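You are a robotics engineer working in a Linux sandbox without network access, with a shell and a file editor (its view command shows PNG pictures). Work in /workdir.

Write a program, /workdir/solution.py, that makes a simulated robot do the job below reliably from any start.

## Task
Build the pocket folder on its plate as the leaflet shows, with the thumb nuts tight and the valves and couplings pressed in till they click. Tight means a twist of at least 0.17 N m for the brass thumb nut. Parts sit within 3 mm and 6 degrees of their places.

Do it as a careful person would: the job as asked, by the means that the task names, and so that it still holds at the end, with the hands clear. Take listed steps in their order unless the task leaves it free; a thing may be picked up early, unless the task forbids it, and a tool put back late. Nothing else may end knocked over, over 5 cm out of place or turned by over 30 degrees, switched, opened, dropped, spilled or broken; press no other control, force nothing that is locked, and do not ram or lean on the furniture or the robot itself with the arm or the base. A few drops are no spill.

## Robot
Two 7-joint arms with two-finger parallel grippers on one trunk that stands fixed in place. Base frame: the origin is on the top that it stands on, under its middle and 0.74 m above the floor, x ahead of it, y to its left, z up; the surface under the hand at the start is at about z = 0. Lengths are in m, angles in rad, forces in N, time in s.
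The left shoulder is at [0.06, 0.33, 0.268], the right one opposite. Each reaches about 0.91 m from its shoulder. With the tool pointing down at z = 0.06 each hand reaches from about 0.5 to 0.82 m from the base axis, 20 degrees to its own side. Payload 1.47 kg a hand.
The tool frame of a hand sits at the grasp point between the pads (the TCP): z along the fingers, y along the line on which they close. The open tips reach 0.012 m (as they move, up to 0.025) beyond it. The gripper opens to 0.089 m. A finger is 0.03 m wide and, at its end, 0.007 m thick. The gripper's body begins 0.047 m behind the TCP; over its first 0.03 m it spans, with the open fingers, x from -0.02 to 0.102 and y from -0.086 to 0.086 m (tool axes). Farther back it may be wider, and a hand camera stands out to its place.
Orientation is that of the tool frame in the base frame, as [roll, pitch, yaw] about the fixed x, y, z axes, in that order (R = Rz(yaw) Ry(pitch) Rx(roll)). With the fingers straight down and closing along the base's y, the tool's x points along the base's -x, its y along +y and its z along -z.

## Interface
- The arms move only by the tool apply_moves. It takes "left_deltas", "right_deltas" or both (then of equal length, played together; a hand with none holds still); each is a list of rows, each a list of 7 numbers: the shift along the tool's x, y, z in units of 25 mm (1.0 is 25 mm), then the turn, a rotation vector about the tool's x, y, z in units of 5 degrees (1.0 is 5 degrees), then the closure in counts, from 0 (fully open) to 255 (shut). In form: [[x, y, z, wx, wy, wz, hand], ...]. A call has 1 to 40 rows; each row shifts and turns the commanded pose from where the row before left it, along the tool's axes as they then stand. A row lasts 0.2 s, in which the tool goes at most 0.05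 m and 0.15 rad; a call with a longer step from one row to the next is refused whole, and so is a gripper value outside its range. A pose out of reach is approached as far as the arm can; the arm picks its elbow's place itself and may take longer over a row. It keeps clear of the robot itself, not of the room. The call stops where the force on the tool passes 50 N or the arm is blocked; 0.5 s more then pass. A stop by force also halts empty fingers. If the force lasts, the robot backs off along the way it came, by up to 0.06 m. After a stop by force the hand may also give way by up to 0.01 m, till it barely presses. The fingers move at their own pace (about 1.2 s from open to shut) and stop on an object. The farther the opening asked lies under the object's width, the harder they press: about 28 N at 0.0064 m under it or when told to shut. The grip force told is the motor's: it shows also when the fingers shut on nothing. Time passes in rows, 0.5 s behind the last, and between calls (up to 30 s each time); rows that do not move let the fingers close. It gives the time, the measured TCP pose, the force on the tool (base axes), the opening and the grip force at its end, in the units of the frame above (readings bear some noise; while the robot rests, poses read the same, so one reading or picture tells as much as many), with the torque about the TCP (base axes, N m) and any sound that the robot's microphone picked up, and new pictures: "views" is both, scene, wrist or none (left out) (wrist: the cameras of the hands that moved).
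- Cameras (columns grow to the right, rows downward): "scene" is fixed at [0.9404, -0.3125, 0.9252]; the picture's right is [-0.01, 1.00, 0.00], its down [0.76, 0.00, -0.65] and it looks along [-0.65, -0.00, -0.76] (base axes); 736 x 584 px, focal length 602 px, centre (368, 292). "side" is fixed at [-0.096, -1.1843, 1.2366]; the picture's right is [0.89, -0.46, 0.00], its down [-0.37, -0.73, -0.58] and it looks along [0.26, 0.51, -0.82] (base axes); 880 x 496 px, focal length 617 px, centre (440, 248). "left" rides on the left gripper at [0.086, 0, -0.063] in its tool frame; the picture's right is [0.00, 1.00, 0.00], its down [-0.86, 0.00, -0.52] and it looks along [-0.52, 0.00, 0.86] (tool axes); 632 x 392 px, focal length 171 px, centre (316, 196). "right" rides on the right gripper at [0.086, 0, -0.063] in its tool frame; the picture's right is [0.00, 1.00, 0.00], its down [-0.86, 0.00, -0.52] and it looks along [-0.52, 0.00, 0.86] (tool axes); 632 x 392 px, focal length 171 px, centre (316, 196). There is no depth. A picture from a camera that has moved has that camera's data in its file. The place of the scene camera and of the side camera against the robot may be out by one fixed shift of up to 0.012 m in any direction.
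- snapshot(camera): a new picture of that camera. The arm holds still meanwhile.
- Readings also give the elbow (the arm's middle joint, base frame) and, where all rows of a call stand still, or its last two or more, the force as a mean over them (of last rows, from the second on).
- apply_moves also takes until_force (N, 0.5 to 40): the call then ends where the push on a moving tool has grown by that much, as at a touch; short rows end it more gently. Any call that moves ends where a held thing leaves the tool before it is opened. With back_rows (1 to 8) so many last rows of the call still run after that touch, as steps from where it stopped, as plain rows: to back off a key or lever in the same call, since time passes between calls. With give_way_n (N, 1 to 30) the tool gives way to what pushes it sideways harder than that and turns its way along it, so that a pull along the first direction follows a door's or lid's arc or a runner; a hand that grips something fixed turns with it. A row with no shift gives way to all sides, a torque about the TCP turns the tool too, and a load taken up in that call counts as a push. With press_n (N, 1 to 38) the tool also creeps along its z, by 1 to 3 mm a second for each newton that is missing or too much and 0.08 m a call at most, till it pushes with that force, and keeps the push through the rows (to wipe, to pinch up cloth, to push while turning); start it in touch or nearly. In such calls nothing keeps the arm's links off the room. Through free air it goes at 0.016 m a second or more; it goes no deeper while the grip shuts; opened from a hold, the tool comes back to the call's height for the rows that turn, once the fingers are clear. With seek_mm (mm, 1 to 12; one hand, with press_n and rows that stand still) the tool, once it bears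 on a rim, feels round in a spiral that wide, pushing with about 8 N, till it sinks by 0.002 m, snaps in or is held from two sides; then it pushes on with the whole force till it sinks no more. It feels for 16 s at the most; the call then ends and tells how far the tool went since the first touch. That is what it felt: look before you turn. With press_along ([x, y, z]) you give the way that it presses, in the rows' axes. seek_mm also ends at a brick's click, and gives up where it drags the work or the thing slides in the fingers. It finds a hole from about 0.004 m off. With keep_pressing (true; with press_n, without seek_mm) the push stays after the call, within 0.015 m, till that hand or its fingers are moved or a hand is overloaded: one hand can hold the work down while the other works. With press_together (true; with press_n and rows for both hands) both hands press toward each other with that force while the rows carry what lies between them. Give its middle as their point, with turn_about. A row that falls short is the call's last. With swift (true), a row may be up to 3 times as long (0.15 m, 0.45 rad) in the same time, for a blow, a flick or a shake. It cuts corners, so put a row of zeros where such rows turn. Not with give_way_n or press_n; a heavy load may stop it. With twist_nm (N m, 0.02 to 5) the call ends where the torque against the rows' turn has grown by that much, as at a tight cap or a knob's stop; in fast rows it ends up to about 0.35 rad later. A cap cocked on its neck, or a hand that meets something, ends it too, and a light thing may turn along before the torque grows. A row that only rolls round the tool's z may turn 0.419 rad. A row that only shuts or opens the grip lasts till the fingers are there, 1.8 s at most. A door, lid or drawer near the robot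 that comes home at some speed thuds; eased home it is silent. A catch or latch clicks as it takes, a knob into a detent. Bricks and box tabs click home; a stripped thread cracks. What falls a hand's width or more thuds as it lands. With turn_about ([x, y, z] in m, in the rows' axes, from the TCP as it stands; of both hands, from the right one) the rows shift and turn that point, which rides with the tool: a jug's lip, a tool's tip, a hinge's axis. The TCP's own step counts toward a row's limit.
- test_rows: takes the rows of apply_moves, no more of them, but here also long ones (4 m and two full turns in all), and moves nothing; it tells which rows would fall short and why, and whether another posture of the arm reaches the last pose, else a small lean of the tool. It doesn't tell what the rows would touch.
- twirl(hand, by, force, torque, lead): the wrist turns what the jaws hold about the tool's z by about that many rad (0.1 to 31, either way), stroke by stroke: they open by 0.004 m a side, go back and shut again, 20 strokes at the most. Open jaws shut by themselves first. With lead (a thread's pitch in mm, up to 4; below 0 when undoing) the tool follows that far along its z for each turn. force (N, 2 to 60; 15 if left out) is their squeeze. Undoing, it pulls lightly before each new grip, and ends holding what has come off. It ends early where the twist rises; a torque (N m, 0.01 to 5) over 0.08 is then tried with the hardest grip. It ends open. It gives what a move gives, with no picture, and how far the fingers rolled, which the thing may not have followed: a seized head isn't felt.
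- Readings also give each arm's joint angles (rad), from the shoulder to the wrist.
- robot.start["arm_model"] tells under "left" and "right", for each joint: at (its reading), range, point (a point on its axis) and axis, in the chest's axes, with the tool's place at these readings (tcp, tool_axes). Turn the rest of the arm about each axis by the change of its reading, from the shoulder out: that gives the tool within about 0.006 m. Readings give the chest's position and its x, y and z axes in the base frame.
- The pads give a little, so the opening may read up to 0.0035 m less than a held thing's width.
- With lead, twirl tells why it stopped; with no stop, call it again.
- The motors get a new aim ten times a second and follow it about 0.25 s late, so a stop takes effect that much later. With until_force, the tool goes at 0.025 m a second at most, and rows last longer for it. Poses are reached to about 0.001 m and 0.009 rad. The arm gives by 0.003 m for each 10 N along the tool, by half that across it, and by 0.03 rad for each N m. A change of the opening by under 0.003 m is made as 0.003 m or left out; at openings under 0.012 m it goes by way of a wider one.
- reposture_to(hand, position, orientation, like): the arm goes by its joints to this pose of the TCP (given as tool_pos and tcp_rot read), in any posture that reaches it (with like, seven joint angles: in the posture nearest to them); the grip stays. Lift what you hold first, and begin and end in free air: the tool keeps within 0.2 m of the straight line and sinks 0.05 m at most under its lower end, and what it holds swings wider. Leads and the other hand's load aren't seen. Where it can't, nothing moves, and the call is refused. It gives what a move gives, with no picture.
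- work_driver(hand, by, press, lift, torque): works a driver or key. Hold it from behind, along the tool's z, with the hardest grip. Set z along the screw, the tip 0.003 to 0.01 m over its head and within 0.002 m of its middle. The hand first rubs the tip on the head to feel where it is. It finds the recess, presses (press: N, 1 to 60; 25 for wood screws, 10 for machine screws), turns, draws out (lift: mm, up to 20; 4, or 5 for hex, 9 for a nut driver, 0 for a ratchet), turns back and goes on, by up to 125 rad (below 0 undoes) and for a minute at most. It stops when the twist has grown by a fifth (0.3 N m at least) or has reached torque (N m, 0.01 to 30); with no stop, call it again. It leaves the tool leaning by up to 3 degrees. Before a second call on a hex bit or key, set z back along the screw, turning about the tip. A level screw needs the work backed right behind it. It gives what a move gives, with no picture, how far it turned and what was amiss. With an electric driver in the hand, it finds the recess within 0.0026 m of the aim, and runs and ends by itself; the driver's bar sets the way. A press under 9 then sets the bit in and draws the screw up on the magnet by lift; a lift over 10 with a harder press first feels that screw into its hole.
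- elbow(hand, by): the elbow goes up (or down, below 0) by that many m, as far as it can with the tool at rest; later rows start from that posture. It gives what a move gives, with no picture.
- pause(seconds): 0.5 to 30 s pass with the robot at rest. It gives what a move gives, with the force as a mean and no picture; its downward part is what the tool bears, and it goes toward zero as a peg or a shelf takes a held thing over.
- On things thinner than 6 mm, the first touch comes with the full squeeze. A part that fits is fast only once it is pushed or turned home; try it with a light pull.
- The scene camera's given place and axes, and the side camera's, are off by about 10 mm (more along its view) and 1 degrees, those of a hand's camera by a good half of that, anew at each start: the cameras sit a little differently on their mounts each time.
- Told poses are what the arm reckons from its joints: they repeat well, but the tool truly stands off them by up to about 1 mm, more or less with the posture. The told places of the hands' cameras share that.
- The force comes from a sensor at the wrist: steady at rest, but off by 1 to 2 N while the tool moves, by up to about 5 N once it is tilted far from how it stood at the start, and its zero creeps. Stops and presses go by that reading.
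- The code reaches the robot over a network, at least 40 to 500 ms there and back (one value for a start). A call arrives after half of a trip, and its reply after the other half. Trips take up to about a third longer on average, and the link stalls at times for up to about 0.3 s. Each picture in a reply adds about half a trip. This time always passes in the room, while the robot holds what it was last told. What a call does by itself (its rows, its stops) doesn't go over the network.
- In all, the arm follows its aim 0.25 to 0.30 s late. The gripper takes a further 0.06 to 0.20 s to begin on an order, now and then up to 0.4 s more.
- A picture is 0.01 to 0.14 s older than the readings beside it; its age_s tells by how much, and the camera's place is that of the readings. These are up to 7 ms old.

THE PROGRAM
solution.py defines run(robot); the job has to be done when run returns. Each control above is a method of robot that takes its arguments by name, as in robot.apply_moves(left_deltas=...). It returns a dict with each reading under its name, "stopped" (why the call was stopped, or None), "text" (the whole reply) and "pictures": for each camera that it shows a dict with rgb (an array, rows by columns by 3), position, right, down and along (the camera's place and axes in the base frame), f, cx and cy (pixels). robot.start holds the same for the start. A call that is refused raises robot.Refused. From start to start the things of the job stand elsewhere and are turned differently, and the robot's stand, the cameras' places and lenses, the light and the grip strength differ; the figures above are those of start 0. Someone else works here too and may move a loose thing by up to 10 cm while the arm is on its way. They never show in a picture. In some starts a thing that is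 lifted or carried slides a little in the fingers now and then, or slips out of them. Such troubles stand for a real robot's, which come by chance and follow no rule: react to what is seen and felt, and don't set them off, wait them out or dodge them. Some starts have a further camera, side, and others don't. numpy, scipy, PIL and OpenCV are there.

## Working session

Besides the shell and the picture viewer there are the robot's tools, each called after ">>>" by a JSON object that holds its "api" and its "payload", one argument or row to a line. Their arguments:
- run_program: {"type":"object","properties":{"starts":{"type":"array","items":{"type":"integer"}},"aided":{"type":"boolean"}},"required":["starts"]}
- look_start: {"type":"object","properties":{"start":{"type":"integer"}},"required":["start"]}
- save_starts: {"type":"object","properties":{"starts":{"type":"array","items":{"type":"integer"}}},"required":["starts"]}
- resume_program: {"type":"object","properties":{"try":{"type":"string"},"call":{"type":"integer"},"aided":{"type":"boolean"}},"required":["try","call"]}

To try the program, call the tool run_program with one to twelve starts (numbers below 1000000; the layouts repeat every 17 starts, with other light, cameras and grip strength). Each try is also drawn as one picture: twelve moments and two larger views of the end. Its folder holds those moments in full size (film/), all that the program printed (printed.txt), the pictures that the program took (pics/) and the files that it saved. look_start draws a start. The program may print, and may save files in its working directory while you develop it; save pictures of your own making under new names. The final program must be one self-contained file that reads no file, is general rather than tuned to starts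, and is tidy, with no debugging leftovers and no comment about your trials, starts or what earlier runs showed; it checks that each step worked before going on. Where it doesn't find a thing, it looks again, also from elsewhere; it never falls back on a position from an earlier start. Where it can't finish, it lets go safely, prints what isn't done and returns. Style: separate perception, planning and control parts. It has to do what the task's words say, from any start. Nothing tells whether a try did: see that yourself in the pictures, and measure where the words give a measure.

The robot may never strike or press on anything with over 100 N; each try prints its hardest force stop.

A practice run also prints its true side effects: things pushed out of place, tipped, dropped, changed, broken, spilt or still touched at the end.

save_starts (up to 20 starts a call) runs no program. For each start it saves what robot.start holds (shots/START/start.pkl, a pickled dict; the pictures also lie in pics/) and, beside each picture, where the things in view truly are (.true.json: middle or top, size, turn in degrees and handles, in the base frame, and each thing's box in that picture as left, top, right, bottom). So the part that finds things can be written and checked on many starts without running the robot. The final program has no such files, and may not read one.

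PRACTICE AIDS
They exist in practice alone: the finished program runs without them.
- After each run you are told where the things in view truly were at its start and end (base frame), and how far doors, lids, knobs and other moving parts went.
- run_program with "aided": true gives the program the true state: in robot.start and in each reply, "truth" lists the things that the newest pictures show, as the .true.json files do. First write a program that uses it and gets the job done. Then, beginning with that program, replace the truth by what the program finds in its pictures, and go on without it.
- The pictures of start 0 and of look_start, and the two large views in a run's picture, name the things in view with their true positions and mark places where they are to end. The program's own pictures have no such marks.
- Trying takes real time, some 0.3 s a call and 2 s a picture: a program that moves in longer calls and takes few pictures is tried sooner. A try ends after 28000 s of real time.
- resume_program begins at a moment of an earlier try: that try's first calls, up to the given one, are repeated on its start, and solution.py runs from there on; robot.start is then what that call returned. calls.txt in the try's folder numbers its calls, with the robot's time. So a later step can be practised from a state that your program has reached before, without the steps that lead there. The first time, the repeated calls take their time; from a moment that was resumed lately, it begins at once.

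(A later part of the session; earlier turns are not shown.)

```bash
cd /workdir && cat src/c1_views.py src/c2_things.py
```

```text
# =============================================================================
# Perception
# =============================================================================

class TableGrid:
    """Square cells that cover the table round the robot; rows run along x."""

    LOW, HIGH = np.array([-0.36, -1.08]), np.array([0.88, 1.08])

    def __init__(self, cell, height, low=LOW, high=HIGH):
        self.cell = cell
        xs, ys = (np.arange(a, b, cell, dtype=np.float32) for a, b in zip(low, high))
        self.points = np.stack(np.meshgrid(xs, ys, np.float32(height), indexing="ij"), -1)[:, :, 0]


def camera_pose(picture):
    u, _, vt = np.linalg.svd(np.column_stack([picture[k] for k in ("right", "down", "along")]))
    return frame(u @ vt, picture["position"])


class View:
    """A hand camera's picture, with the camera's pose and what the robot covers in it."""

    def __init__(self, picture, tool, opening, robot_balls, correction):
        self.colours = picture["rgb"].astype(np.float32)
        self.size = np.array(self.colours.shape[1::-1])
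        self.focal, self.centre = picture["f"], np.array([picture["cx"], picture["cy"]])
        self.told, self.tool, self.opening = camera_pose(picture), tool, opening
        self._robot_depth = self._depth_of(robot_balls)
        self._fields = {}
        self.correct(correction)

    def correct(self, correction):
        """Sets how the camera truly sits against its told pose."""
        self.pose = self.told @ correction
        self.eye = place_of(self.pose)
        self._fingers = np.zeros(self.size[::-1], np.uint8)
        lattice = np.array(list(itertools.product(np.linspace(-1, 1, 5), repeat=3)))
        boxes = gripper(self.opening).boxes[:VISIBLE_BOXES].at(self.tool)
        for pose, half in zip(boxes.poses, boxes.halves):
            pixels, depths = self.project(carry(pose, lattice * half))
            hull = cv2.convexHull(np.round(pixels[depths > 0.01]).astype(np.int32))
            cv2.fillConvexPoly(self._fingers, hull, 1)
        self._fingers = cv2.dilate(self._fingers, np.ones((3, 3))) > 0

    def _depth_of(self, balls, step=4):
        columns, rows = np.meshgrid(*(np.arange(step / 2, n + step, step) for n in self.size))
        rays = np.dstack([(np.dstack([columns, rows]) - self.centre) / self.focal,
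                          np.ones_like(rows)]).astype(np.float32)
        centres = carry(inverse(self.told), balls[:, :3]).astype(np.float32)
        along = unit(rays).astype(np.float32) @ centres.T
        met = (along > 0) & (length(centres) ** 2 - along ** 2 < (balls[:, 3] + 0.008) ** 2)
        depth = np.where(met, along, 9).min(2) / length(rays)
        return np.kron(depth, np.ones((step, step)))

    def project(self, points):
        local = carry(inverse(self.pose), points)
        depths = np.maximum(local[..., 2], 1e-3)
        return self.centre + self.focal * local[..., :2] / depths[..., None], depths

    def shows(self, points):
        """Which points lie in the picture, not behind the robot."""
        pixels, depths = self.project(points)
        inside = ((pixels > 3) & (pixels < self.size - 3)).all(-1) & (depths > 0.02)
        column, row = np.moveaxis(np.where(inside[..., None], pixels, 0).astype(int), -1, 0)
        return inside & ~self._fingers[row, column] & (depths < self._robot_depth[row, column])

    def pixel_size(self, points):
        """The width of a pixel at the points."""
        return self.project(points)[1] / self.focal

    def slant(self, points):
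        return np.arccos(unit(self.eye - points)[..., 2])

    def sample(self, pixels, image=None, method=cv2.INTER_LINEAR):
        return cv2.remap(self.colours if image is None else image,
                         np.clip(pixels - 0.5, -9, 9999).astype(np.float32), None, method,
                         borderMode=cv2.BORDER_REPLICATE)

    def covered(self, hulls, points):
        """Which points lie in the picture where one of these convex sets of corners shows."""
        mask = np.zeros(self.size[::-1], np.uint8)
        for hull in hulls:
            pixels, depths = self.project(hull)
            if depths.min() > 0.01:
                cv2.fillConvexPoly(mask, cv2.convexHull(np.round(pixels - 0.5).astype(np.int32)), 1)
        mask = cv2.dilate(mask, np.ones((3, 3)))
        return self.sample(self.project(points)[0], mask, cv2.INTER_NEAREST) > 0

    def from_above(self, grid):
        """The colours on a grid, with the bare table as (1, 1, 1), and where they are known."""
        known = self.shows(grid.points)
        colours = self.sample(self.project(grid.points)[0])
        return colours / self.white, known

    def white(self):
        """The colour of the bare table."""
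        pixels = self.colours[::3, ::3].reshape(-1, 3)
        light = pixels[pixels.min(1) > 0.75 * np.percentile(pixels.min(1), 92)]
        return np.median(light, 0)

    def edge_field(self, level):
        """Per pixel how clearly an edge runs there, as a vector at twice its normal's angle."""
        if level not in self._fields:
            image = cv2.resize(self.colours / self.white, None, fx=0.5 ** level, fy=0.5 ** level,
                               interpolation=cv2.INTER_AREA)
            image = cv2.GaussianBlur(image, None, 0.6)
            gx, gy = (cv2.Scharr(image, -1, dx, 1 - dx) / 32 for dx in (1, 0))
            xx, yy, xy = (cv2.GaussianBlur(product.mean(2), None, 0.7)
                          for product in (gx * gx, gy * gy, gx * gy))
            floor = 0.012 ** 2 + 3 * np.percentile(xx + yy, 30)
            field = np.dstack([xx - yy, 2 * xy]) / (xx + yy + floor)[..., None]
            field[cv2.resize(self._fingers.astype(np.uint8), field.shape[1::-1]) > 0] = 0
            self._fields[level] = np.pad(field[1:-1, 1:-1], ((1, 1), (1, 1), (0, 0)))
        return self._fields[level]


class Outline:
    """The edge points of a shape that a view should show, and where they fall in it."""

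    def __init__(self, view, shape, pose, others=()):
        self.view = view
        eye = carry(inverse(pose), view.eye)
        weights = shape.facing(eye)[0]
        index = np.flatnonzero(weights)
        index = index[~shape.hides(eye, shape.points[index])]
        whole = weights[index].sum()
        index = index[view.shows(carry(pose, shape.points[index]))]
        for other in others:
            index = index[~other.hides(view.eye, carry(pose, shape.points[index]))]
        self.share = weights[index].sum() / whole
        self.local, self.painted = shape.points[index], shape.painted[index]
        points = carry(pose, self.local)
        self.pixels = view.project(points)[0]
        runs = view.project(points + 0.1 * MM * shape.tangents[index] @ pose[:3, :3].T)[0] \
            - self.pixels
        self.normals = unit(runs)[:, ::-1] * (1, -1)
        self.weights = weights[index] * np.minimum(length(runs) * 10 * shape.spacing, 3)
        self.contrasts = np.zeros(len(points))

    def evidence(self, part=slice(None)):
        """How well the picture bears the edges out, from about 0 (not at all) to 1."""
        pixels, weights = self.pixels[part], self.weights[part]
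        if not len(pixels):
            return 0.0
        field = self.view.sample(pixels[None], self.view.edge_field(0))[0]
        return (field * doubled(self.normals[part])).sum(1) @ weights / weights.sum()

    def weakest_half(self):
        """The evidence for the half of the edges that is borne out least."""
        if len(self.pixels) < 8:
            return 0.0
        across = ((self.pixels - self.pixels.mean(0)) * self.normals).sum(1, keepdims=True) * self.normals
        return min(self.evidence(across @ way > 0) for way in circle(1, corners=8))

    def snap(self, reach):
        """Moves each point to the edge that the picture has within reach, and weighs it anew."""
        if not len(self.pixels):
            return self
        fine = max(1, round(reach / 5))
        steps = np.arange(-reach - 2 * fine, reach + 2.01 * fine, 0.25 * fine)
        across = self.pixels[:, None] + steps[:, None] * self.normals[:, None]
        along = self.normals[:, None, ::-1] * (0.7, -0.7) * fine
        profiles = sum(self.view.sample(across + k * along, method=cv2.INTER_CUBIC)
                       for k in (-1, 0, 1)) / (3 * self.view.white)
        profiles = ndimage.gaussian_filter1d(profiles, 1.5, axis=1)
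        grey = profiles.mean(2)
        strength = np.where(self.painted[:, None],
                            grey[:, 8:-8] - (grey[:, :-16] + grey[:, 16:]) / 2,
                            length(profiles[:, 10:-6] - profiles[:, 6:-10]) / np.sqrt(3))
        before, here, after, steps = strength[:, :-2], strength[:, 1:-1], strength[:, 2:], steps[9:-9]
        peaks = np.where((here >= before) & (here > after), here, 0)
        best = np.arange(len(peaks)), (peaks * np.exp(-1.4 * (steps / reach) ** 2)).argmax(1)
        bend = np.minimum(before[best] - 2 * here[best] + after[best], -1e-6)
        offsets = steps[best[1]] + fine * np.clip((before[best] - after[best]) / bend, -1, 1) / 8
        self.pixels = self.pixels + offsets[:, None] * self.normals
        self.weights = self.weights * np.clip((peaks[best] - 0.015) / 0.08, 0, 1)
        self.contrasts = strength.max(1).clip(0)
        return self

    def equations(self, pose, about, spread):
        """The misfits in pixels, their weights, and their slopes for twists in the given frames."""
        points = carry(pose, self.local)
        pixels, depths = self.view.project(points)
        misfits = ((pixels - self.pixels) * self.normals).sum(1)
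        outward = ((pixels - self.view.centre) * self.normals).sum(1)
        pulls = np.c_[self.view.focal * self.normals, -outward] / depths[:, None] \
            @ self.view.pose[:3, :3].T
        slopes = [np.c_[pulls @ axes[:3, :3], np.cross(points - place_of(axes), pulls) @ axes[:3, :3]]
                  for axes in about]
        return misfits, self.weights / (1 + (misfits / spread) ** 2) / EDGE_NOISE ** 2, np.hstack(slopes)


EDGE_NOISE = 0.9
ON_TABLE = np.array([20 * MM, 20 * MM, 0.2 * MM, 0.3 * DEG, 0.3 * DEG, 20 * DEG])


def doubled(normals):
    x, y = normals[..., 0], normals[..., 1]
    return np.stack([x * x - y * y, 2 * x * y], -1)


def fit(views, shape, pose, freedom=ON_TABLE, axes=None, reaches=(4, 2.5, 1.5), others=()):
    """Refines a pose on the pictures' edges.

    The freedom tells how far it may well shift along and turn about the axes.
    """
    axes = shift(carry(pose, shape.middle)) if axes is None else axes
    local, six = inverse(axes) @ pose, np.zeros(6)
    for reach in reaches:
        outlines = [Outline(view, shape, pose, others).snap(reach) for view in views]
        for _ in range(3):
            moved = axes @ shift(six[:3])
            misfits, weights, slopes = (np.concatenate(part) for part in zip(
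                *(outline.equations(pose, [moved], 0.35 * reach) for outline in outlines)))
            six -= np.linalg.solve(slopes.T * weights @ slopes + np.diag(freedom ** -2.0),
                                   slopes.T @ (weights * misfits) + six / freedom ** 2)
            pose = axes @ twist(six) @ local
    return pose


def calibrate(views, plate, plate_is_known=False):
    """Finds how a hand's camera truly sits, and the plate's pose, from views of the plate."""
    play = 0.5 * MM if plate_is_known else 0.05
    freedom = np.r_[play, play, 1e-5, 1e-4, 1e-4, 3 * play, [6 * MM] * 3, [0.6 * DEG] * 3]
    state, start = np.zeros(12), plate
    for reach in (12, 8, 5, 3, 2, 1.5):
        for view in views:
            view.correct(twist(state[6:]))
        outlines = [Outline(view, PLATE, plate).snap(reach) for view in views]
        for _ in range(3):
            misfits, weights, slopes = (np.concatenate(part) for part in zip(
                *(outline.equations(plate, [plate, outline.view.pose], 0.3 * reach)
                  for outline in outlines)))
            slopes[:, 6:] *= -1
            state -= np.linalg.solve(slopes.T * weights @ slopes + np.diag(freedom ** -2.0),
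                                     slopes.T @ (weights * misfits) + state / freedom ** 2)
            plate = start @ twist(state[:6])
            for view in views:
                view.pose = view.told @ twist(state[6:])
    for view in views:
        view.correct(twist(state[6:]))
    return twist(state[6:]), plate


def best_fit(view, shape, poses, **options):
    """Fits each of the poses; gives the best as (evidence, pose)."""
    fitted = [fit([view], shape, pose, **options) for pose in poses]
    return max(((Outline(view, shape, pose, options.get("others", ())).evidence(), pose)
                for pose in fitted), key=lambda pair: pair[0])


def find_plate(view):
    """The plate's pose from a view from high up, or None."""
    grid = TableGrid(6 * MM, PLATE_TOP * MM)
    colours, known = view.from_above(grid)
    shade = cv2.GaussianBlur(np.log(colours.mean(2) + 0.05), None, 1.2)
    known = cv2.erode(known.astype(np.uint8), np.ones((5, 5)))
    slopes = np.dstack(np.gradient(shade)) * known[..., None]
    slopes /= length(slopes)[..., None] + 0.03
    half = PLATE.boxes.halves[0, :2] / grid.cell
    offsets = np.dstack(np.mgrid[-42:43, -42:43])
    guesses = []
    for yaw in np.arange(0, np.pi, 4 * DEG):
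        axes = turn(Z, yaw)[:2, :2]
        local = offsets @ axes
        beyond = np.abs(local) - half
        rim = np.exp(-beyond ** 2) * (beyond[..., ::-1] < 0) * np.sign(local) @ axes.T
        score = sum(cv2.filter2D(slopes[..., k], -1, rim[..., k], borderType=cv2.BORDER_CONSTANT)
                    for k in (0, 1))
        guesses.append((score.max(), *grid.points.reshape(-1, 3)[score.argmax(), :2], yaw))
    _, x, y, yaw = max(guesses)
    loose = np.array([0.05, 0.05, 0.01, 1 * DEG, 1 * DEG, 0.3])
    evidence, pose = best_fit(view, PLATE, [planar(x, y, yaw), planar(x, y, yaw + np.pi)],
                              freedom=loose, reaches=(6, 4, 2))
    return evidence, planar(*place_of(pose)[:2], heading(pose[:3, 0]))


def search(view, shape, poses, shifts, level):
    """A rough evidence for each of the poses (rows) with each of the shifts (columns)."""
    some = slice(None, None, len(shape.points) // 260 + 1)
    back = inverse(view.pose)
    shifts = (shifts @ back[:3, :3].T).astype(np.float32)
    eyes = [carry(inverse(pose), view.eye) for pose in poses]
    scores = []
    for pose, weights in zip(poses, shape.facing(eyes)[:, some]):
        seen = weights > 0
        points = carry(back @ pose, shape.points[some][seen])
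        tangents = shape.tangents[some][seen] @ (back @ pose)[:3, :3].T
        runs = tangents[:, :2] - points[:, :2] * tangents[:, 2:] / points[:, 2:]
        weights = weights[seen] * length(runs)
        moved = points.astype(np.float32) + shifts[:, None]
        pixels = view.centre + view.focal * moved[..., :2] / np.maximum(moved[..., 2:], 0.01)
        field = view.sample(pixels * 0.5 ** level, view.edge_field(level))
        scores.append(field.reshape(len(shifts), -1)
                      @ (-doubled(unit(runs)) * weights[:, None]).ravel() / weights.sum())
    return np.array(scores)


def lattice(xs, ys):
    return np.array([(x, y, 0) for x in xs for y in ys])


def refine_leaflet(views, pose):
    freedom = np.array([0.02, 0.02, 0.002, 0.2 * DEG, 1 * DEG, 0.2])
    return fit(views, LEAFLET, pose, freedom, pose, reaches=(8, 5, 3, 2))


def find_leaflet(views, plate):
    """The leaflet's pose behind the plate, with the evidence for it."""
    poses = [plate @ planar(0.24, 0, yaw) for yaw in np.arange(-20, 21, 2.5) * DEG]
    shifts = lattice(np.arange(-84, 110, 7), np.arange(-200, 201, 7)) * MM @ plate[:3, :3].T
    scores = sum(search(view, LEAFLET, poses, shifts, 2) for view in views)
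    row, column = np.unravel_index(scores.argmax(), scores.shape)
    pose = refine_leaflet(views, shift(shifts[column]) @ poses[row])
    outlines = [Outline(view, LEAFLET, pose) for view in views]
    return np.average([outline.evidence() for outline in outlines],
                      weights=[outline.share + 1e-6 for outline in outlines]), pose


# For each tone: its strength in a colour, the size of its patches, and the least that counts.
TONES = {
    "blue": (lambda r, g, b: (b - r) / (r + g + b + 0.3), 34 * MM, 0.1),
    "red": (lambda r, g, b: (r - g - np.abs(g - b)) / (r + g + b + 0.3), 18 * MM, 0.05),
    "green": (lambda r, g, b: (g - np.maximum(r, b)) / (r + g + b + 0.3), 18 * MM, 0.04),
    "wood": (lambda r, g, b: np.minimum((r - b) / (r + g + b + 0.3), 0.1), 90 * MM, 0.04),
    "dark": (lambda r, g, b: -np.log(np.maximum(r, np.maximum(g, b)) + 0.2), 28 * MM, 0.2),
    "brass": (lambda r, g, b: (np.minimum(r, g) - b) / (r + g + b + 0.3), 24 * MM, 0.04),
    "light": (lambda r, g, b: np.log((r + g + b) / 3 + 0.1), 13 * MM, 0.035),
}


def patches(colours, known, grid, tone, explained=False):
    """The middles of the patches of a tone in a picture from above, the strongest first."""
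    strength, size, least = TONES[tone]
    cells = size / grid.cell
    image = cv2.GaussianBlur(strength(*np.moveaxis(colours, 2, 0)).astype(np.float32), None, 0.7)
    image[~known] = strength(1.0, 1.0, 1.0)
    image = cv2.morphologyEx(image, cv2.MORPH_TOPHAT, np.ones((int(cells) * 2 + 1,) * 2))
    image = cv2.GaussianBlur(image * (known > explained), None, cells / 3.2)
    peaks = (image == ndimage.maximum_filter(image, int(cells / 2) * 2 + 1)) & (image > least) & known
    return grid.points[peaks][np.argsort(-image[peaks])].astype(float)


def search_steps(view, kind, spot, reach):
    """The coarseness at which to search for a thing at a spot, and the shifts to be tried."""
    pixel = view.pixel_size(spot)
    level = int(np.clip(np.log2(kind.shape.radius / pixel / 12), 0, 2))
    step = pixel * 2 ** level
    count = np.ceil(reach / step)
    return lattice(*[np.arange(-count, count + 1) * step] * 2), level


def yaws_of(kind, down, step=7.5 * DEG):
    return [0.0] if kind.is_round and abs(down[2]) > 0.99 else np.arange(0, 2 * np.pi, step)


def guesses(view, kind, spot, down, floor=0.0, slack=7 * MM):
    """The likeliest poses of a thing whose anchor shows at a spot, with one of its directions down."""
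    shifts, level = search_steps(view, kind, spot, max(slack, 0.65 * length(kind.core - kind.anchor).max()))
    rest = kind.resting(down)
    height = floor + carry(rest, kind.anchor)[2]
    x, y, _ = spot + (view.eye - spot) * (height - spot[2]) / (view.eye[2] - spot[2])
    poses = [planar(x, y, yaw, floor) @ rest for yaw in yaws_of(kind, down)]
    scores = search(view, kind.shape, poses, shifts, level)
    best = scores.max(1)
    tops = np.flatnonzero((best == ndimage.maximum_filter1d(best, 7, mode="wrap"))
                          & (best > max(0.27, 0.75 * best.max())))
    return [shift(shifts[scores[i].argmax()]) @ poses[i] for i in tops[np.argsort(-best[tops])][:3]]


def is_bare(colours):
    """Which of these colours may be the table's."""
    return (colours.min(-1) > 0.6) & (colours.min(-1) > 0.85 * colours.max(-1))


def stands_out(view, thing, tone, others):
    """Whether a thing's core has the tone and what lies round it has not."""
    outward = np.c_[circle(1, corners=16), np.zeros(16)]
    corners = carry(thing.pose, thing.shape.corners)
    drop = (view.eye[2] - corners[:, 2].min() - MM) / (view.eye[2] - corners[:, 2:])
    shadow = view.eye + (corners - view.eye) * drop
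    ring = shadow[(outward @ shadow.T).argmax(1)] + 5 * MM * outward
    along = np.r_[0, np.cumsum(length(np.roll(ring, -1, 0) - ring))]
    ring = np.column_stack([np.interp(np.arange(32) / 32 * along[-1], along[:-1], column,
                                      period=along[-1]) for column in ring.T])
    ring = ring[view.shows(ring)]
    for other in others:
        ring = ring[~other.hides(view.eye, ring)]
    core = carry(thing.pose, thing.kind.core)
    core = core[view.shows(core)]
    if len(ring) < 8 or len(core) < 4:
        return False
    around, inside = (view.sample(view.project(points)[0][None])[0] / view.white
                      for points in (ring, core))
    strength, _, least = TONES[tone]
    own = np.percentile(strength(*inside.T), 30)
    return (own > max(np.median(strength(*around.T)), strength(0.8, 0.8, 0.8)) + 0.7 * least
            and own > np.percentile(strength(*around.T), 85) and is_bare(around).mean() > 0.5)


def lying_play(kind, pose):
    """How a thing may be off on the table; a round one that stands has no turn to be found."""
    return ON_TABLE * (1, 1, 1, 1, 1, 1e-3 if kind.is_round and abs(pose[2, 2]) > 0.9 else 1)


def end_over_end(plug, pose):
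    """The pose of a plug whose body is in the same place, with the stem at its other end."""
    return pose @ shift((0, 0, 2 * plug.anchor[2])) @ turn(X, np.pi)


def right_way_round(view, plug, pose, others):
    """A plug's pose or its reverse, by the edges that only one of the two would show."""
    def own_edges(pose, rival):
        outline = Outline(view, plug.shape, pose, others)
        beyond = view.eye + 1.5 * (carry(pose, outline.local) - view.eye)
        own = ~Body(plug.shape, rival).hides(view.eye, beyond, view.pixel_size(place_of(pose)) / 2)
        weights = outline.weights[own]
        return np.sqrt(outline.snap(1).contrasts[own]) @ weights / (weights.sum() + 1e-9)

    reverse = fit([view], plug.shape, end_over_end(plug, pose), others=others)
    return pose if own_edges(pose, reverse) >= own_edges(reverse, pose) else reverse


def recognise(view, kind, poses, tones, others):
    """The thing that shows at one of the poses, or None."""
    if not poses:
        return None
    evidence, pose = best_fit(view, kind.shape, poses, freedom=lying_play(kind, poses[0]),
                              others=others)
    if kind in PLUGS and evidence > kind.chance:
        pose = right_way_round(view, kind, pose, others)
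    outline = Outline(view, kind.shape, pose, others)
    thing = Thing(kind, pose, evidence, view.pixel_size(carry(pose, kind.anchor)),
                  outline.weights.sum() * (evidence - kind.chance))
    if evidence > kind.chance and outline.share > 0.55 \
            and any(stands_out(view, thing, tone, others) for tone in tones):
        return thing
    return None


def covers(eye, body, thing):
    """Whether a body takes the place of a thing's core, as seen from the eye."""
    return body.hides(eye, carry(thing.pose, thing.kind.core)).sum() >= 2


def detect(view, fixtures, low=TableGrid.LOW, high=TableGrid.HIGH):
    """The loose things that a view shows within a rectangle of the table."""
    grid = TableGrid(2 * MM, 10 * MM, low, high)
    colours, known = view.from_above(grid)
    table = cv2.blur((is_bare(colours) & known).astype(np.float32), (75, 75)) \
        > 0.3 * cv2.blur(known.astype(np.float32), (75, 75))
    found = []
    for tone in TONES:
        spots = patches(colours, known & table, grid, tone)
        spots = spots[(view.pixel_size(spots) < 3.2 * MM) & (view.slant(spots) < 58 * DEG)]
        others = fixtures + [thing for thing in found if thing.evidence > thing.kind.chance + 0.12]
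        for body in others:
            spots = spots[~body.hides(view.eye, spots - 3 * MM * Z, 1.5 * MM)]
        for spot, kind in itertools.product(spots[:10], KINDS):
            if tone in kind.tones:
                thing = recognise(view, kind, guesses(view, kind, spot, kind.down), [tone], others)
                found += [thing] if thing else []
    kept = []
    for thing in sorted(found, key=lambda thing: -thing.support):
        if not any(covers(view.eye, body, thing) for body in kept + fixtures) \
                and not any(covers(view.eye, thing, other) for other in kept):
            kept.append(thing)
    return kept


def measure_in_hand(view, held):
    """The pose of a held thing in the tool's frame; it may have slid between the pads."""
    def refined(start, freedom):
        pose = fit([view], held.shape, view.tool @ start,
                   np.array(freedom) * (MM, MM, MM, DEG, DEG, DEG), view.tool)
        return Outline(view, held.shape, pose).evidence(), inverse(view.tool) @ pose

    starts = [shift((x * MM, 0, z * MM)) @ turn(Y, swing * DEG) @ held.pose
              for x, z, swing in ((0, 0, 0), (0, 4, 0), (0, -4, 0), (4, 0, 0), (-4, 0, 0),
                                  (0, 0, 12), (0, 0, -12), (0, 8, 0))]
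    if held.kind is VALVE:
        starts.append(end_over_end(VALVE, held.pose))
    evidence, pose = refined(held.pose, (0.4, 0.2, 0.4, 0.2, 0.5, 0.3))
    best, slid = max((refined(start, (3, 0.2, 3, 0.2, 8, 0.5)) for start in starts),
                     key=lambda pair: pair[0])
    return (best, slid) if best > evidence + 0.06 else (evidence, pose)


def measure_seated(view, body, others):
    """The pose of a body that sits on its pins, where it has a little play."""
    play = np.array([0.7 * MM, 0.7 * MM, 0.1 * MM, 0.05 * DEG, 0.05 * DEG, 0.7 * DEG])
    return fit([view], body.shape, body.pose, play, others=others, reaches=(2.5, 1.5))


def stands_at(view, thing, others, rivals):
    """Whether a view bears out a thing's pose, and not one of the rival poses much better."""
    evidences = [Outline(view, thing.shape, measure_seated(view, Body(thing.shape, pose), others),
                         others).evidence() for pose in [thing.pose] + rivals]
    return evidences[0] > max(0.7 * thing.kind.chance, max(evidences) - 0.06)
```

```bash
cd /workdir && cat src/c2b_strays.py src/c3_scene.py src/d1_robot.py src/d2_paths.py
```

```text
ANYHOW = np.array([10 * MM, 10 * MM, 6 * MM, 12 * DEG, 12 * DEG, 20 * DEG])


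def floor_at(plate, point):
    """The height of the plate or the table under a point."""
    return PLATE_TOP * MM * plate.hides(point + Z, point[None] * (1, 1, 0))[0]


def nearby(bodies, kind, spot):
    return [body for body in bodies if body.boxes.distances(spot[None]).min() < 0.06 + kind.shape.radius]


def stray_spots(view, kind, plate, others):
    """Where a view shows something that has a kind's tone or size and is none of the others."""
    grid = TableGrid(2 * MM, 20 * MM)
    colours, known = view.from_above(grid)
    hulls = [carry(body.pose, hull) for body in others for hull in body.shape.hulls[body is plate:]]
    explained = view.covered(hulls, grid.points)
    ground = view.covered([carry(plate.pose, PLATE.hulls[0])], grid.points) | is_bare(colours)
    known &= cv2.blur((ground & known).astype(np.float32), (75, 75)) \
        > 0.3 * cv2.blur(known.astype(np.float32), (75, 75))
    spots = [patches(colours, known, grid, tone, explained) for tone in kind.tones]
    if kind is MANIFOLD:
        spots.append(outline_spots(view, kind, grid.points[::2, ::2][(known > explained)[::2, ::2]]))
    return np.vstack([each[(view.pixel_size(each) < 2.2 * MM) & (view.slant(each) < 56 * DEG)][:10]
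                      for each in spots])


def outline_spots(view, kind, points, count=4):
    """The points round which the edges of a long box show best; its colour tells nothing."""
    points = points[(view.pixel_size(points) < 2.2 * MM) & (view.slant(points) < 56 * DEG)].astype(float)
    poses = [planar(0, 0, yaw, -0.015) @ turn(X, 90 * DEG) @ shift((0, 15 * MM, -11 * MM))
             for yaw in np.arange(0, 180, 6) * DEG]
    scores = np.full(len(points), -1.0)
    cells = np.round(points[:, :2] / 0.12) @ (1, 100)
    for cell in np.unique(cells):
        middle = points[cells == cell].mean(0)
        scores[cells == cell] = search(view, kind.shape, shift(middle) @ poses,
                                       points[cells == cell] - middle, 2).max(0)
    spots = []
    while len(spots) < count and scores.max(initial=0) > 0.27:
        spots.append(points[scores.argmax()])
        scores[length(points - spots[-1]) < kind.shape.radius] = -1
    return np.reshape(spots, (-1, 3))


def strays(view, kind, plate, others):
    """Rough guesses, the best first, at things of a kind that may lie anyhow and anywhere."""
    found = []
    for spot, down in itertools.product(stray_spots(view, kind, plate, others), kind.likely_faces):
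        near = nearby(others, kind, spot)
        for pose in guesses(view, kind, spot, down, floor_at(plate, spot), 0.45 * kind.shape.radius)[:2]:
            pose = fit([view], kind.shape, pose, ANYHOW)
            outline = Outline(view, kind.shape, pose, near)
            evidence = (outline.evidence() + outline.weakest_half()) / 2
            if evidence > 0.7 * kind.chance and outline.share > 0.3:
                found.append(Thing(kind, pose, evidence))
    kept = []
    for thing in sorted(found, key=lambda thing: -thing.evidence):
        if all(length(thing.middle - other.middle) > 0.6 * kind.shape.radius for other in kept):
            kept.append(thing)
    return kept


def borne_out(views, kind, pose, others):
    """A thing at a pose, with the evidence and the support that the views give it together."""
    outlines = [Outline(view, kind.shape, pose, others) for view in views]
    weights = np.array([outline.weights.sum() + 1e-6 for outline in outlines])
    evidence = np.average([outline.evidence() for outline in outlines], weights=weights)
    return Thing(kind, pose, evidence, min(view.pixel_size(place_of(pose)) for view in views),
                 weights.sum() * (evidence - 0.7 * kind.chance))


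def is_sunk(shape, pose, plate, depth):
    """Whether a shape would reach so deep into the table or the plate."""
    corners = carry(pose, shape.corners) + depth * Z
    slab = Boxes(plate.pose[None] @ PLATE.boxes.poses[:1], PLATE.boxes.halves[:1] - (depth, depth, 0))
    return corners[:, 2].min() < 0 or slab.distances(corners).min() == 0


def meeting_point(eyes, points):
    """The point nearest to the lines from the eyes through the points, or else near the points."""
    across = [np.eye(3) - 0.99 * np.outer(ray, ray) for ray in unit(np.subtract(points, eyes))]
    return np.linalg.solve(sum(across), sum(a @ point for a, point in zip(across, points)))


def free_guesses(views, kind, spot):
    """Poses of a thing near a spot that is turned in any way, the likeliest first."""
    centred = shift(-kind.shape.middle)
    turnings = np.array([turn(Z, yaw) @ turn_onto(down, -Z) for down in kind.slants()
                         for yaw in yaws_of(kind, down, 10 * DEG)])
    scores, places = 0, []
    for view in views:
        shifts, level = search_steps(view, kind, spot, 8 * MM + 0.25 * kind.shape.radius)
        found = search(view, kind.shape, shift(spot) @ turnings @ centred, shifts, level)
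        scores = scores + found.max(1)
        places.append(spot + shifts[found.argmax(1)])
    while scores.max() > 0:
        best = scores.argmax()
        yield shift(meeting_point([view.eye for view in views], [each[best] for each in places])) \
            @ turnings[best] @ centred
        scores[(turnings * turnings[best]).sum((1, 2)) > 2 + 2 * np.cos(16 * DEG)] = -np.inf


def settled(thing, plate):
    """A thing's pose if it lay flat on its lowest face, and on the plate or the table."""
    face = max(thing.kind.faces, key=lambda face: face @ thing.down)
    pose = shift(thing.middle) @ turn_onto(thing.pose[:3, :3] @ face, -Z) @ shift(-thing.middle) @ thing.pose
    return raised(pose, floor_at(plate, thing.middle) - Body(thing.shape, pose).floor)


def unspun(kind, pose):
    """The same pose of a round thing, spun about its axis till its x points down."""
    return pose @ turn(Z, heading(-pose[2, :2])) if kind.is_round else pose


def examine(views, kind, spot, plate, others):
    """The thing of a kind that views from several sides bear out best near a spot, or None."""
    def refined(pose, freedom=ANYHOW, reaches=(4, 2.5, 1.5), near=nearby(others, kind, spot)):
        return borne_out(views, kind, unspun(kind, fit(views, kind.shape, pose, freedom, reaches=reaches,
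                                                       others=near)), near)

    def best(things):
        return sorted((thing for thing in things if not is_sunk(kind.shape, thing.pose, plate, 4 * MM)),
                      key=lambda thing: -thing.support)

    poses = (pose for pose in free_guesses(views, kind, spot) if not is_sunk(kind.shape, pose, plate, 8 * MM))
    rough = best(refined(pose, reaches=(6, 3), near=()) for pose in itertools.islice(poses, 24))
    poses = [thing.pose for thing in rough[:5]]
    centre = shift(kind.anchor * Z if kind in PLUGS else kind.shape.middle)
    poses += [pose @ centre @ turn(axis, np.pi) @ inverse(centre) for pose in poses[:1] for axis in (X, Y, Z)]
    for thing in best(map(refined, poses))[:1]:
        flat = settled(thing, plate)
        flat = refined(flat, lying_play(kind, flat))
        return flat if flat.support > 0.9 * thing.support else thing
    return None


class Scene:
    """What is known of the table: the fixtures, the loose parts and the fitted ones."""

    SURE = 6
    HALF_TABLE = (0.42, 0.68)

    def __init__(self, feet):
        self.feet = [Body(FOOT, planar(x, y, 0)) for x, y, _ in feet]
        self.feet.append(Body(MAST_FOOT, np.eye(4)))
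        self.plate = self.leaflet = None
        self.loose, self.fitted = [], []
        self.ground = [place_of(foot.pose)[:2] for foot in self.feet]
        self.grid = TableGrid(0.04, 0.007)
        self.unseen = np.ones(self.grid.points.shape[:2], bool)

    @property
    def fixtures(self):
        return self.feet + [body for body in (self.plate, self.leaflet) if body] + self.fitted

    def bodies(self, but=None):
        return [body for body in self.fixtures + self.loose if body is not but]

    def obstacles(self, but=None):
        room = [Body(SURROUNDINGS, self.plate.pose)] if self.plate else []
        return Boxes.joined([body.boxes for body in self.bodies(but) + room])

    def wanted(self, kind):
        return kind.count - sum(thing.kind is kind for thing in self.fitted)

    def at_hand(self, kind):
        """The loose things of a kind that are best borne out, no more than there can be."""
        things = [thing for thing in self.loose if thing.kind is kind]
        return sorted(things, key=lambda thing: -thing.support)[:self.wanted(kind)]

    def is_sure(self, thing):
        """Whether a thing is borne out well; a plug must have been seen from close by."""
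        if thing.kind in PLUGS:
            return thing.inspected and thing.support > 5 * self.SURE
        return thing.support > self.SURE

    def sure(self, kind):
        return [thing for thing in self.at_hand(kind) if self.is_sure(thing)]

    def forget(self, thing):
        self.loose = [other for other in self.loose if other is not thing]

    def observe(self, view, around=None, reach=0.16):
        """Brings the loose things up to date with a view, or with its part round a point."""
        low, high = (TableGrid.LOW, TableGrid.HIGH) if around is None \
            else (around[:2] - reach, around[:2] + reach)
        found = detect(view, self.fixtures, low, high)
        for old in list(self.loose):
            if not ((old.middle[:2] > low).all() and (old.middle[:2] < high).all()):
                continue
            new = next((new for new in found if new.kind is old.kind
                        and length(new.middle - old.middle) < 15 * MM), None)
            if new:
                found.remove(new)
                self._merge(old, new)
            else:
                self._check(view, old)
        for new in found:
            rivals = [old for old in self.loose
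                      if covers(view.eye, old, new) or covers(view.eye, new, old)]
            if all(new.support > old.support for old in rivals):
                self.loose = [old for old in self.loose if old not in rivals] + [new]
        self.ground += [thing.middle[:2] for thing in self.loose if thing.support > 3 * self.SURE]
        if around is None:
            self._note_seen(view)

    def confirm(self, view, thing):
        """Measures a thing anew in a close view; tells whether it shows where it should."""
        self.observe(view, thing.middle)
        if thing not in self.loose:
            return False
        evidence, pose = best_fit(view, thing.shape, [thing.pose], others=self.bodies(but=thing),
                                  freedom=lying_play(thing.kind, thing.pose))
        if evidence < thing.kind.chance:
            self.forget(thing)
            return False
        thing.pose, thing.pixel = pose, min(thing.pixel, view.pixel_size(thing.middle))
        return True

    @staticmethod
    def _merge(old, new):
        moved = length(new.middle - old.middle) > 3 * new.pixel + 2 * MM
        if new.pixel < 1.2 * old.pixel or (moved and new.support > 2 * Scene.SURE):
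            old.pose, old.evidence, old.pixel = new.pose, new.evidence, new.pixel
            old.inspected = new.inspected or (old.inspected and not moved)
        old.support += new.support

    def _check(self, view, old):
        """Looks whether a thing is still there, and forgets it if it plainly isn't."""
        others = self.bodies(but=old)
        outline = Outline(view, old.shape, old.pose, others)
        pixel = view.pixel_size(old.middle)
        if outline.share < 0.7 or pixel > max(1.6 * MM, old.pixel) \
                or view.slant(old.middle) > 52 * DEG:
            return
        new = recognise(view, old.kind, [old.pose], old.kind.tones, others)
        if new:
            self._merge(old, new)
        elif outline.evidence() < 0.4 * old.kind.chance and pixel < max(1.2 * old.pixel, 1.25 * MM) \
                or pixel < 0.6 * old.pixel:
            self.loose.remove(old)
        else:
            old.support = old.support / 2 - 2
            if old.support < 0:
                self.loose.remove(old)

    def forget_seen(self):
        self.unseen[:] = True

    def _note_seen(self, view):
        points = self.grid.points.reshape(-1, 3).astype(float)
        seen = view.shows(points) & (view.pixel_size(points) < 1.8 * MM) \
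            & (view.slant(points) < 52 * DEG)
        for body in self.feet + [self.leaflet]:
            seen &= ~body.hides(view.eye, points)
        self.unseen &= ~seen.reshape(self.unseen.shape)

    def next_spot(self, centre, radius, side_sign):
        """Where most of the table round a centre is still unseen, or None."""
        points = self.grid.points
        away = length(points[..., :2] - centre[:2])
        behind = carry(inverse(self.leaflet.pose), points)
        on_table = (np.abs(carry(inverse(self.plate.pose), points))[..., :2] < self.HALF_TABLE).all(-1)
        likely = on_table * np.exp(-(away / radius) ** 2) \
            * ((behind[..., 0] < 0) | (np.abs(behind[..., 1]) > 0.22))
        gain = ndimage.gaussian_filter(likely * self.unseen, 2.5, mode="constant") * self.unseen
        if gain.max() < 0.02:
            return None
        gain[points[..., 1] * side_sign < -0.1] *= 0.3
        spot = points.reshape(-1, 3)[gain.argmax()].astype(float)
        self.unseen &= length(points - spot) > 0.09
        return spot

    def free_spots(self, but=None):
        """Places on the table with the free room round each."""
        points = self.grid.points.reshape(-1, 3).astype(float)
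        ground = np.vstack(self.ground + [carry(self.plate.pose, PLATE.corners)[:, :2]])
        points = points[Delaunay(ground).find_simplex(points[:, :2]) >= 0]
        return points * (1, 1, 0), self.obstacles(but).distances(points).min(0)


# =============================================================================
# Planning
# =============================================================================

JOINT_LOW = np.array([-3.054, -2.025, -3.054, -0.052, -3.054, -0.85, -3.054])
JOINT_HIGH = np.array([3.054, 2.059, 3.054, 3.07, 3.054, 3.107, 3.054])
UPPER_ARM = np.array([0.0525, 0, 0.293])
FOREARM = np.array([-0.0775, 0, 0.3425])
WRIST_TO_TCP = np.array([-0.076, 0, 0.247])
FLANGE = turn(Z, np.pi)

# Balls (x, y, z, radius in mm) that cover the right arm's links, from the foot to the wrist.
LINK_BALLS = [
    [(0, 0, z, 47) for z in (-250, -220, -190, -160, -130)],
    [(0, 0, -110, 47), (0, -20, -60, 47), (0, -20, 0, 47)],
    [(0, 30, 0, 47), (0, 65, 30, 45), (0, 70, 90, 45), (0, 45, 120, 45), (0, 0, 120, 47),
     (0, 0, 170, 45)],
    [(-52, 0, -80, 44), (-40, 10, -40, 44), (0, 25, 0, 44)],
    [(0, -20, 0, 43), (0, -65, 0, 40), (-40, -65, 40, 40), (-77, -60, 80, 40), (-77, 0, 90, 42),
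     (-77, 0, 150, 40)],
    [(0, 0, -170, 40), (0, -20, -120, 37), (0, -55, -70, 30), (0, -62, 0, 36)],
    [(0, 20, 0, 40), (-40, 0, 0, 42), (-76, 0, 0, 40), (-76, 0, 50, 40)],
]
BALL_LINK = np.concatenate([[link] * len(balls) for link, balls in enumerate(LINK_BALLS)])
BALL_PAIRS = np.nonzero(BALL_LINK[:, None] >= BALL_LINK + 3 + (BALL_LINK[:, None] < 5))
MAST_BALLS = MM * np.array(
    [(0, 0, z, 25) for z in range(20, 130, 20)]
    + [(-8 - 152 * s, 0, 120 + 630 * s, 24) for s in np.linspace(0, 1, 24)] + [(-120, 0, 820, 80)])


def turns(axis, angles):
    """A stack of poses, each turned about the y or z axis."""
    a, b = (0, 1) if axis is Z else (2, 0)
    poses = np.zeros(np.shape(angles) + (4, 4)) + np.eye(4)
    poses[..., a, a] = poses[..., b, b] = np.cos(angles)
    poses[..., b, a] = np.sin(angles)
    poses[..., a, b] = -poses[..., b, a]
    return poses


class Linkage:
    """Forward and inverse kinematics of one arm.  Joints count as on the right arm."""

    def __init__(self, side, start):
        mirror = -1 if side == "left" else 1
        self.signs = np.array([mirror, 1, mirror, 1, mirror, 1, mirror])
        self.shoulder = np.add(start["chest position"], start["arm_model"][side]["point"][1])
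        balls = np.concatenate(LINK_BALLS) * MM
        self.centres, self.radii = balls[:, :3] * (1, mirror, 1), balls[:, 3]

    def frames(self, joints):
        """The poses of the foot, the six links and the tool, for rows of joint angles."""
        q = np.atleast_2d(joints).T
        steps = [turns(Z, q[0]), turns(Y, q[1]), turns(Z, q[2]) @ shift(UPPER_ARM),
                 turns(Y, q[3]), shift(FOREARM) @ turns(Z, q[4]), turns(Y, q[5]),
                 shift(WRIST_TO_TCP) @ turns(Z, q[6]) @ FLANGE]
        poses = [np.tile(shift(self.shoulder), (q.shape[1], 1, 1))]
        for step in steps:
            poses.append(poses[-1] @ step)
        return np.stack(poses, 1)

    def tool(self, joints):
        return self.frames(joints)[:, -1]

    def balls(self, frames):
        links = frames[:, BALL_LINK]
        return np.einsum("nbij,bj->nbi", links[..., :3, :3], self.centres) + links[..., :3, 3]

    def alike(self, a, b):
        """Whether two postures put the elbow and all beyond it in about the same place."""
        balls = self.balls(self.frames([a, b]))[:, BALL_LINK > 3]
        return length(balls[0] - balls[1]).max() < 0.05 and np.abs(a - b)[3:].max() < 0.4

    def solve(self, pose, rolls=np.linspace(-2.85, 2.85, 58), spare=0.1):
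        """All postures that reach the pose with the last joint at one of the given angles."""
        sixth = pose @ FLANGE @ turns(Z, -rolls) @ shift(-WRIST_TO_TCP)
        span = np.einsum("nji,nj->ni", sixth[:, :3, :3], sixth[:, :3, 3] - self.shoulder)
        upper, fore = length(UPPER_ARM), length(FOREARM)
        straight = np.arccos(UPPER_ARM @ FOREARM / (upper * fore))
        found = []
        with np.errstate(invalid="ignore"):
            q4 = straight + np.arccos((length(span) ** 2 - upper ** 2 - fore ** 2)
                                      / (2 * upper * fore))
            local = turns(Y, -q4)[:, :3, :3] @ UPPER_ARM + FOREARM
            spread = np.arccos(local[:, 2] / np.hypot(span[:, 0], span[:, 2]))
            for branch in (spread, -spread):
                q6 = wrap(np.arctan2(-span[:, 0], span[:, 2]) + branch)
                fifth = np.einsum("nij,nj->ni", turns(Y, q6)[:, :3, :3], span)
                q5 = wrap(np.arctan2(0, local[:, 0]) - np.arctan2(fifth[:, 1], fifth[:, 0]))
                third = sixth @ turns(Y, -q6) @ turns(Z, -q5) @ turns(Y, -q4)
                for sign in (1, -1):
                    found.append(np.c_[np.arctan2(sign * third[:, 1, 2], sign * third[:, 0, 2]),
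                                       sign * np.arccos(third[:, 2, 2]),
                                       np.arctan2(sign * third[:, 2, 1], -sign * third[:, 2, 0]),
                                       q4, q5, q6, rolls])
            found = np.vstack(found)
            within = ((found > JOINT_LOW + spare) & (found < JOINT_HIGH - spare)).all(1)
            return found[within & (found[:, 3] > straight + 0.35)]

    def follow(self, joints, poses):
        """The postures in which the arm goes on through nearby poses, or None."""
        postures = []
        for pose in poses:
            found = self.solve(pose, joints[6] + np.linspace(-0.5, 0.5, 21), spare=0.05)
            found = found[np.abs(found - joints).max(1) < 0.8]
            if not len(found):
                return None
            joints = found[length(found - joints).argmin()]
            postures.append(joints)
        return np.array(postures)


class Workspace:
    """Tells how much room an arm has among the things, the robot itself and the room."""

    LIMIT = 0.03
    SELF_MARGIN = 0.012
    LINK_MARGIN = 0.02
    SHY_IN_TRAVEL, SHY_AT_WORK = 0.02, 0.007
    BEHIND = -0.55

    def __init__(self, arm, other_balls, obstacles, floor, opening, load=None):
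        self.arm, self.obstacles, self.floor = arm, obstacles, floor
        self.other_balls = other_balls
        self.tool = Boxes.joined([gripper(opening).boxes] + ([load] if load else []))

    def tool_room(self, poses):
        """The gap between the gripper with its load and the things or the floor set for it."""
        boxes = self.tool.at(poses)
        gaps = np.minimum(boxes.gaps(self.obstacles, self.LIMIT), boxes.floors() - self.floor)
        return gaps.reshape(-1, len(self.tool.poses)).min(1)

    def arm_room(self, joints, shy=SHY_IN_TRAVEL):
        """What is left of the margins round the links; the other arm gets so much more of one."""
        balls = np.vstack([MAST_BALLS, self.other_balls + (0, 0, 0, shy)])
        frames = self.arm.frames(joints)
        centres, radii = self.arm.balls(frames), self.arm.radii
        a, b = BALL_PAIRS
        own = (length(centres[:, a] - centres[:, b]) - radii[a] - radii[b]).min(1)
        outer, outer_radii = centres[:, BALL_LINK > 1], radii[BALL_LINK > 1]
        others = (length(outer[:, :, None] - balls[:, :3]) - balls[:, 3]).min(2)
        near = np.concatenate([centres[:, BALL_LINK < 5],
                               np.zeros((len(frames), 1, 1)) + balls[:, :3]], 1)
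        local = (near - frames[:, -1, None, :3, 3]) @ frames[:, -1, :3, :3]
        tool = self.tool.distances(local.reshape(-1, 3)).min(0).reshape(len(frames), -1)
        tool -= np.r_[radii[BALL_LINK < 5], balls[:, 3]]
        things = np.minimum(outer[..., 0] - self.BEHIND, outer[..., 2])
        tall = self.obstacles[self.obstacles.halves.max(1) > 0.02]
        things = np.minimum(things, tall.distances(outer.reshape(-1, 3))
                            .min(0, initial=1).reshape(things.shape))
        robot = np.min([own, (others - outer_radii).min(1), tool.min(1)], 0)
        return np.minimum(robot - self.SELF_MARGIN,
                          (things - outer_radii).min(1) - self.LINK_MARGIN)

    def postures(self, pose, near, shy=SHY_IN_TRAVEL):
        """Yields free postures at a pose as (cost, joints), the best first and no two alike."""
        joints = self.arm.solve(pose)
        costs = strain(joints) + 0.2 * joint_distance(joints, near)
        rooms = np.full(len(joints), np.nan)
        while costs.min(initial=np.inf) < np.inf:
            best = costs.argmin()
            if np.isnan(rooms[best]):
                batch = np.argsort(np.where(np.isnan(rooms), costs, np.inf))[:24]
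                batch = batch[np.isnan(rooms[batch]) & (costs[batch] < np.inf)]
                rooms[batch] = self.arm_room(joints[batch], shy)
                costs[batch] += np.where(rooms[batch] > 0, cramp(rooms[batch]), np.inf)
            else:
                yield costs[best], joints[best]
                costs[joint_distance(joints, joints[best]) < 0.35] = np.inf


def joint_distance(a, b):
    return length((a - b) * (1, 1, 0.8, 0.8, 0.6, 0.6, 0.3))


def cramp(room):
    return 50 * np.maximum(0.025 - room, 0)


def strain(joints):
    """How awkward postures are: near the joints' ends, with a low elbow or a twisted or flipped wrist."""
    spare = np.minimum(joints - JOINT_LOW, JOINT_HIGH - joints)
    return (3 * np.maximum(0.45 - spare, 0).sum(-1) + 0.25 * np.abs(joints[..., 4])
            + 0.1 * np.abs(joints[..., 2]) + np.maximum(np.abs(joints[..., [2, 4]]) - 1.6, 0).sum(-1)
            + 2 * np.maximum(np.abs(joints[..., 1]) - 0.9, 0)
            + 2 * np.maximum(0.35 - np.abs(np.sin(joints[..., 5])), 0)
            + 1.5 * (joints[..., 5] < 0) + 6 * np.maximum(joints[..., 3] - 2.85, 0))


class PathPlanner:
    """Finds ways through joint space that keep clear of everything."""

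    TOOL_MARGIN = 0.015

    def __init__(self, space, start, goal):
        self.space, self.start, self.goal = space, start, goal
        ends = np.array([start, goal])
        self.arm_margin = min(0.01, space.arm_room(ends).min() - 0.002)
        self.tool_margin = min(self.TOOL_MARGIN,
                               space.tool_room(space.arm.tool(ends)).min() - 0.002)

    def _clear(self, joints):
        """Which postures keep the margins, with the hand low and not pointing up."""
        tools = self.space.arm.tool(joints)
        clear = (tools[:, 2, 2] < 0.4) & (tools[:, 2, 3] < 0.7)
        for check in (lambda: self.space.tool_room(tools[clear]) >= self.tool_margin,
                      lambda: self.space.arm_room(joints[clear]) >= self.arm_margin):
            if clear.any():
                clear[clear] = check()
        return clear

    def _free(self, a, b):
        line = np.linspace(a, b, int(joint_distance(a, b) / 0.04) + 2)
        return self._clear(line[::6]).all() and self._clear(line).all()

    def _waypoints(self, seed, count=120):
        """Postures near the straight way, and easy ones all round with the hand pointing down."""
        random = np.random.default_rng(seed)
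        between = self.start + random.uniform(-0.1, 1.1, (2 * count, 1)) * (self.goal - self.start)
        near, easy = between[:count], between[count:]
        near += random.normal(size=near.shape) * random.uniform(0.05, 0.5, (count, 1))
        easy[:, :5] = np.c_[easy[:, 0], np.zeros((count, 4))] \
            + random.uniform((-1, -1.2, -0.4, 1.3, -0.4), (1, 0.5, 0.4, 2.8, 0.4), (count, 5))
        easy[:, 5] = np.pi - easy[:, 1] - easy[:, 3] + random.uniform(-0.7, 0.4, count)
        points = np.clip(between, JOINT_LOW + 0.15, JOINT_HIGH - 0.15)
        return points[self._clear(points)]

    def plan(self, patience, variant=0):
        """The postures to go through, ending with the goal, or None.  Variants take detours."""
        if not variant and self._free(self.start, self.goal):
            return self._in_pieces([self.start, self.goal])
        points = np.vstack([self.start, self.goal, self._waypoints(variant)])
        places = self.space.arm.tool(points)[:, :3, 3]
        costs = joint_distance(points[:, None], points) + 2 * length(places[:, None] - places) + 0.3
        costs[0, 1] = costs[1, 0] = 0
        free = set()
        for _ in range(patience):
            onward = dijkstra(costs, indices=1, return_predecessors=True)[1]
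            path = [0]
            while path[-1] > -1 and path[-1] != 1:
                path.append(onward[path[-1]])
            if path[-1] != 1:
                return None
            for a, b in reversed(list(zip(path, path[1:]))):
                if (a, b) not in free and not self._free(points[a], points[b]):
                    costs[a, b] = costs[b, a] = 0
                    break
                free.add((a, b))
            else:
                return self._in_pieces(points[path])
        return None

    def _in_pieces(self, path):
        """Cuts a path into pieces in which the tool goes nearly straight and doesn't sink."""
        pieces = []
        for a, b in zip(path, path[1:]):
            places = self.space.arm.tool(np.linspace(a, b, 12))[:, :3, 3]
            along = unit(places[-1] - places[0])
            aside = length(np.cross(places - places[0], along)).max()
            overshoot = length(places - (places[0] + places[-1]) / 2).max() \
                - length(places[-1] - places[0]) / 2
            sink = min(places[0, 2], places[-1, 2]) - places[:, 2].min()
            if max(aside, overshoot) > 0.13 or sink > 0.03:
                pieces += self._in_pieces([a, (a + b) / 2, b])
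            else:
                pieces.append(b)
        return pieces


def arm_balls(arm, joints):
    """An arm with its gripper as rows of centre and radius."""
    frames = arm.frames(joints)
    hand = np.array([(0, 0, -0.14, 0.06), (0, 0, -0.07, 0.09), (0, 0, -0.01, 0.065),
                     (0.08, 0, -0.1, 0.06)])
    return np.r_[np.c_[arm.balls(frames)[0], arm.radii],
                 np.c_[carry(frames[0, -1], hand[:, :3]), hand[:, 3]]]
```

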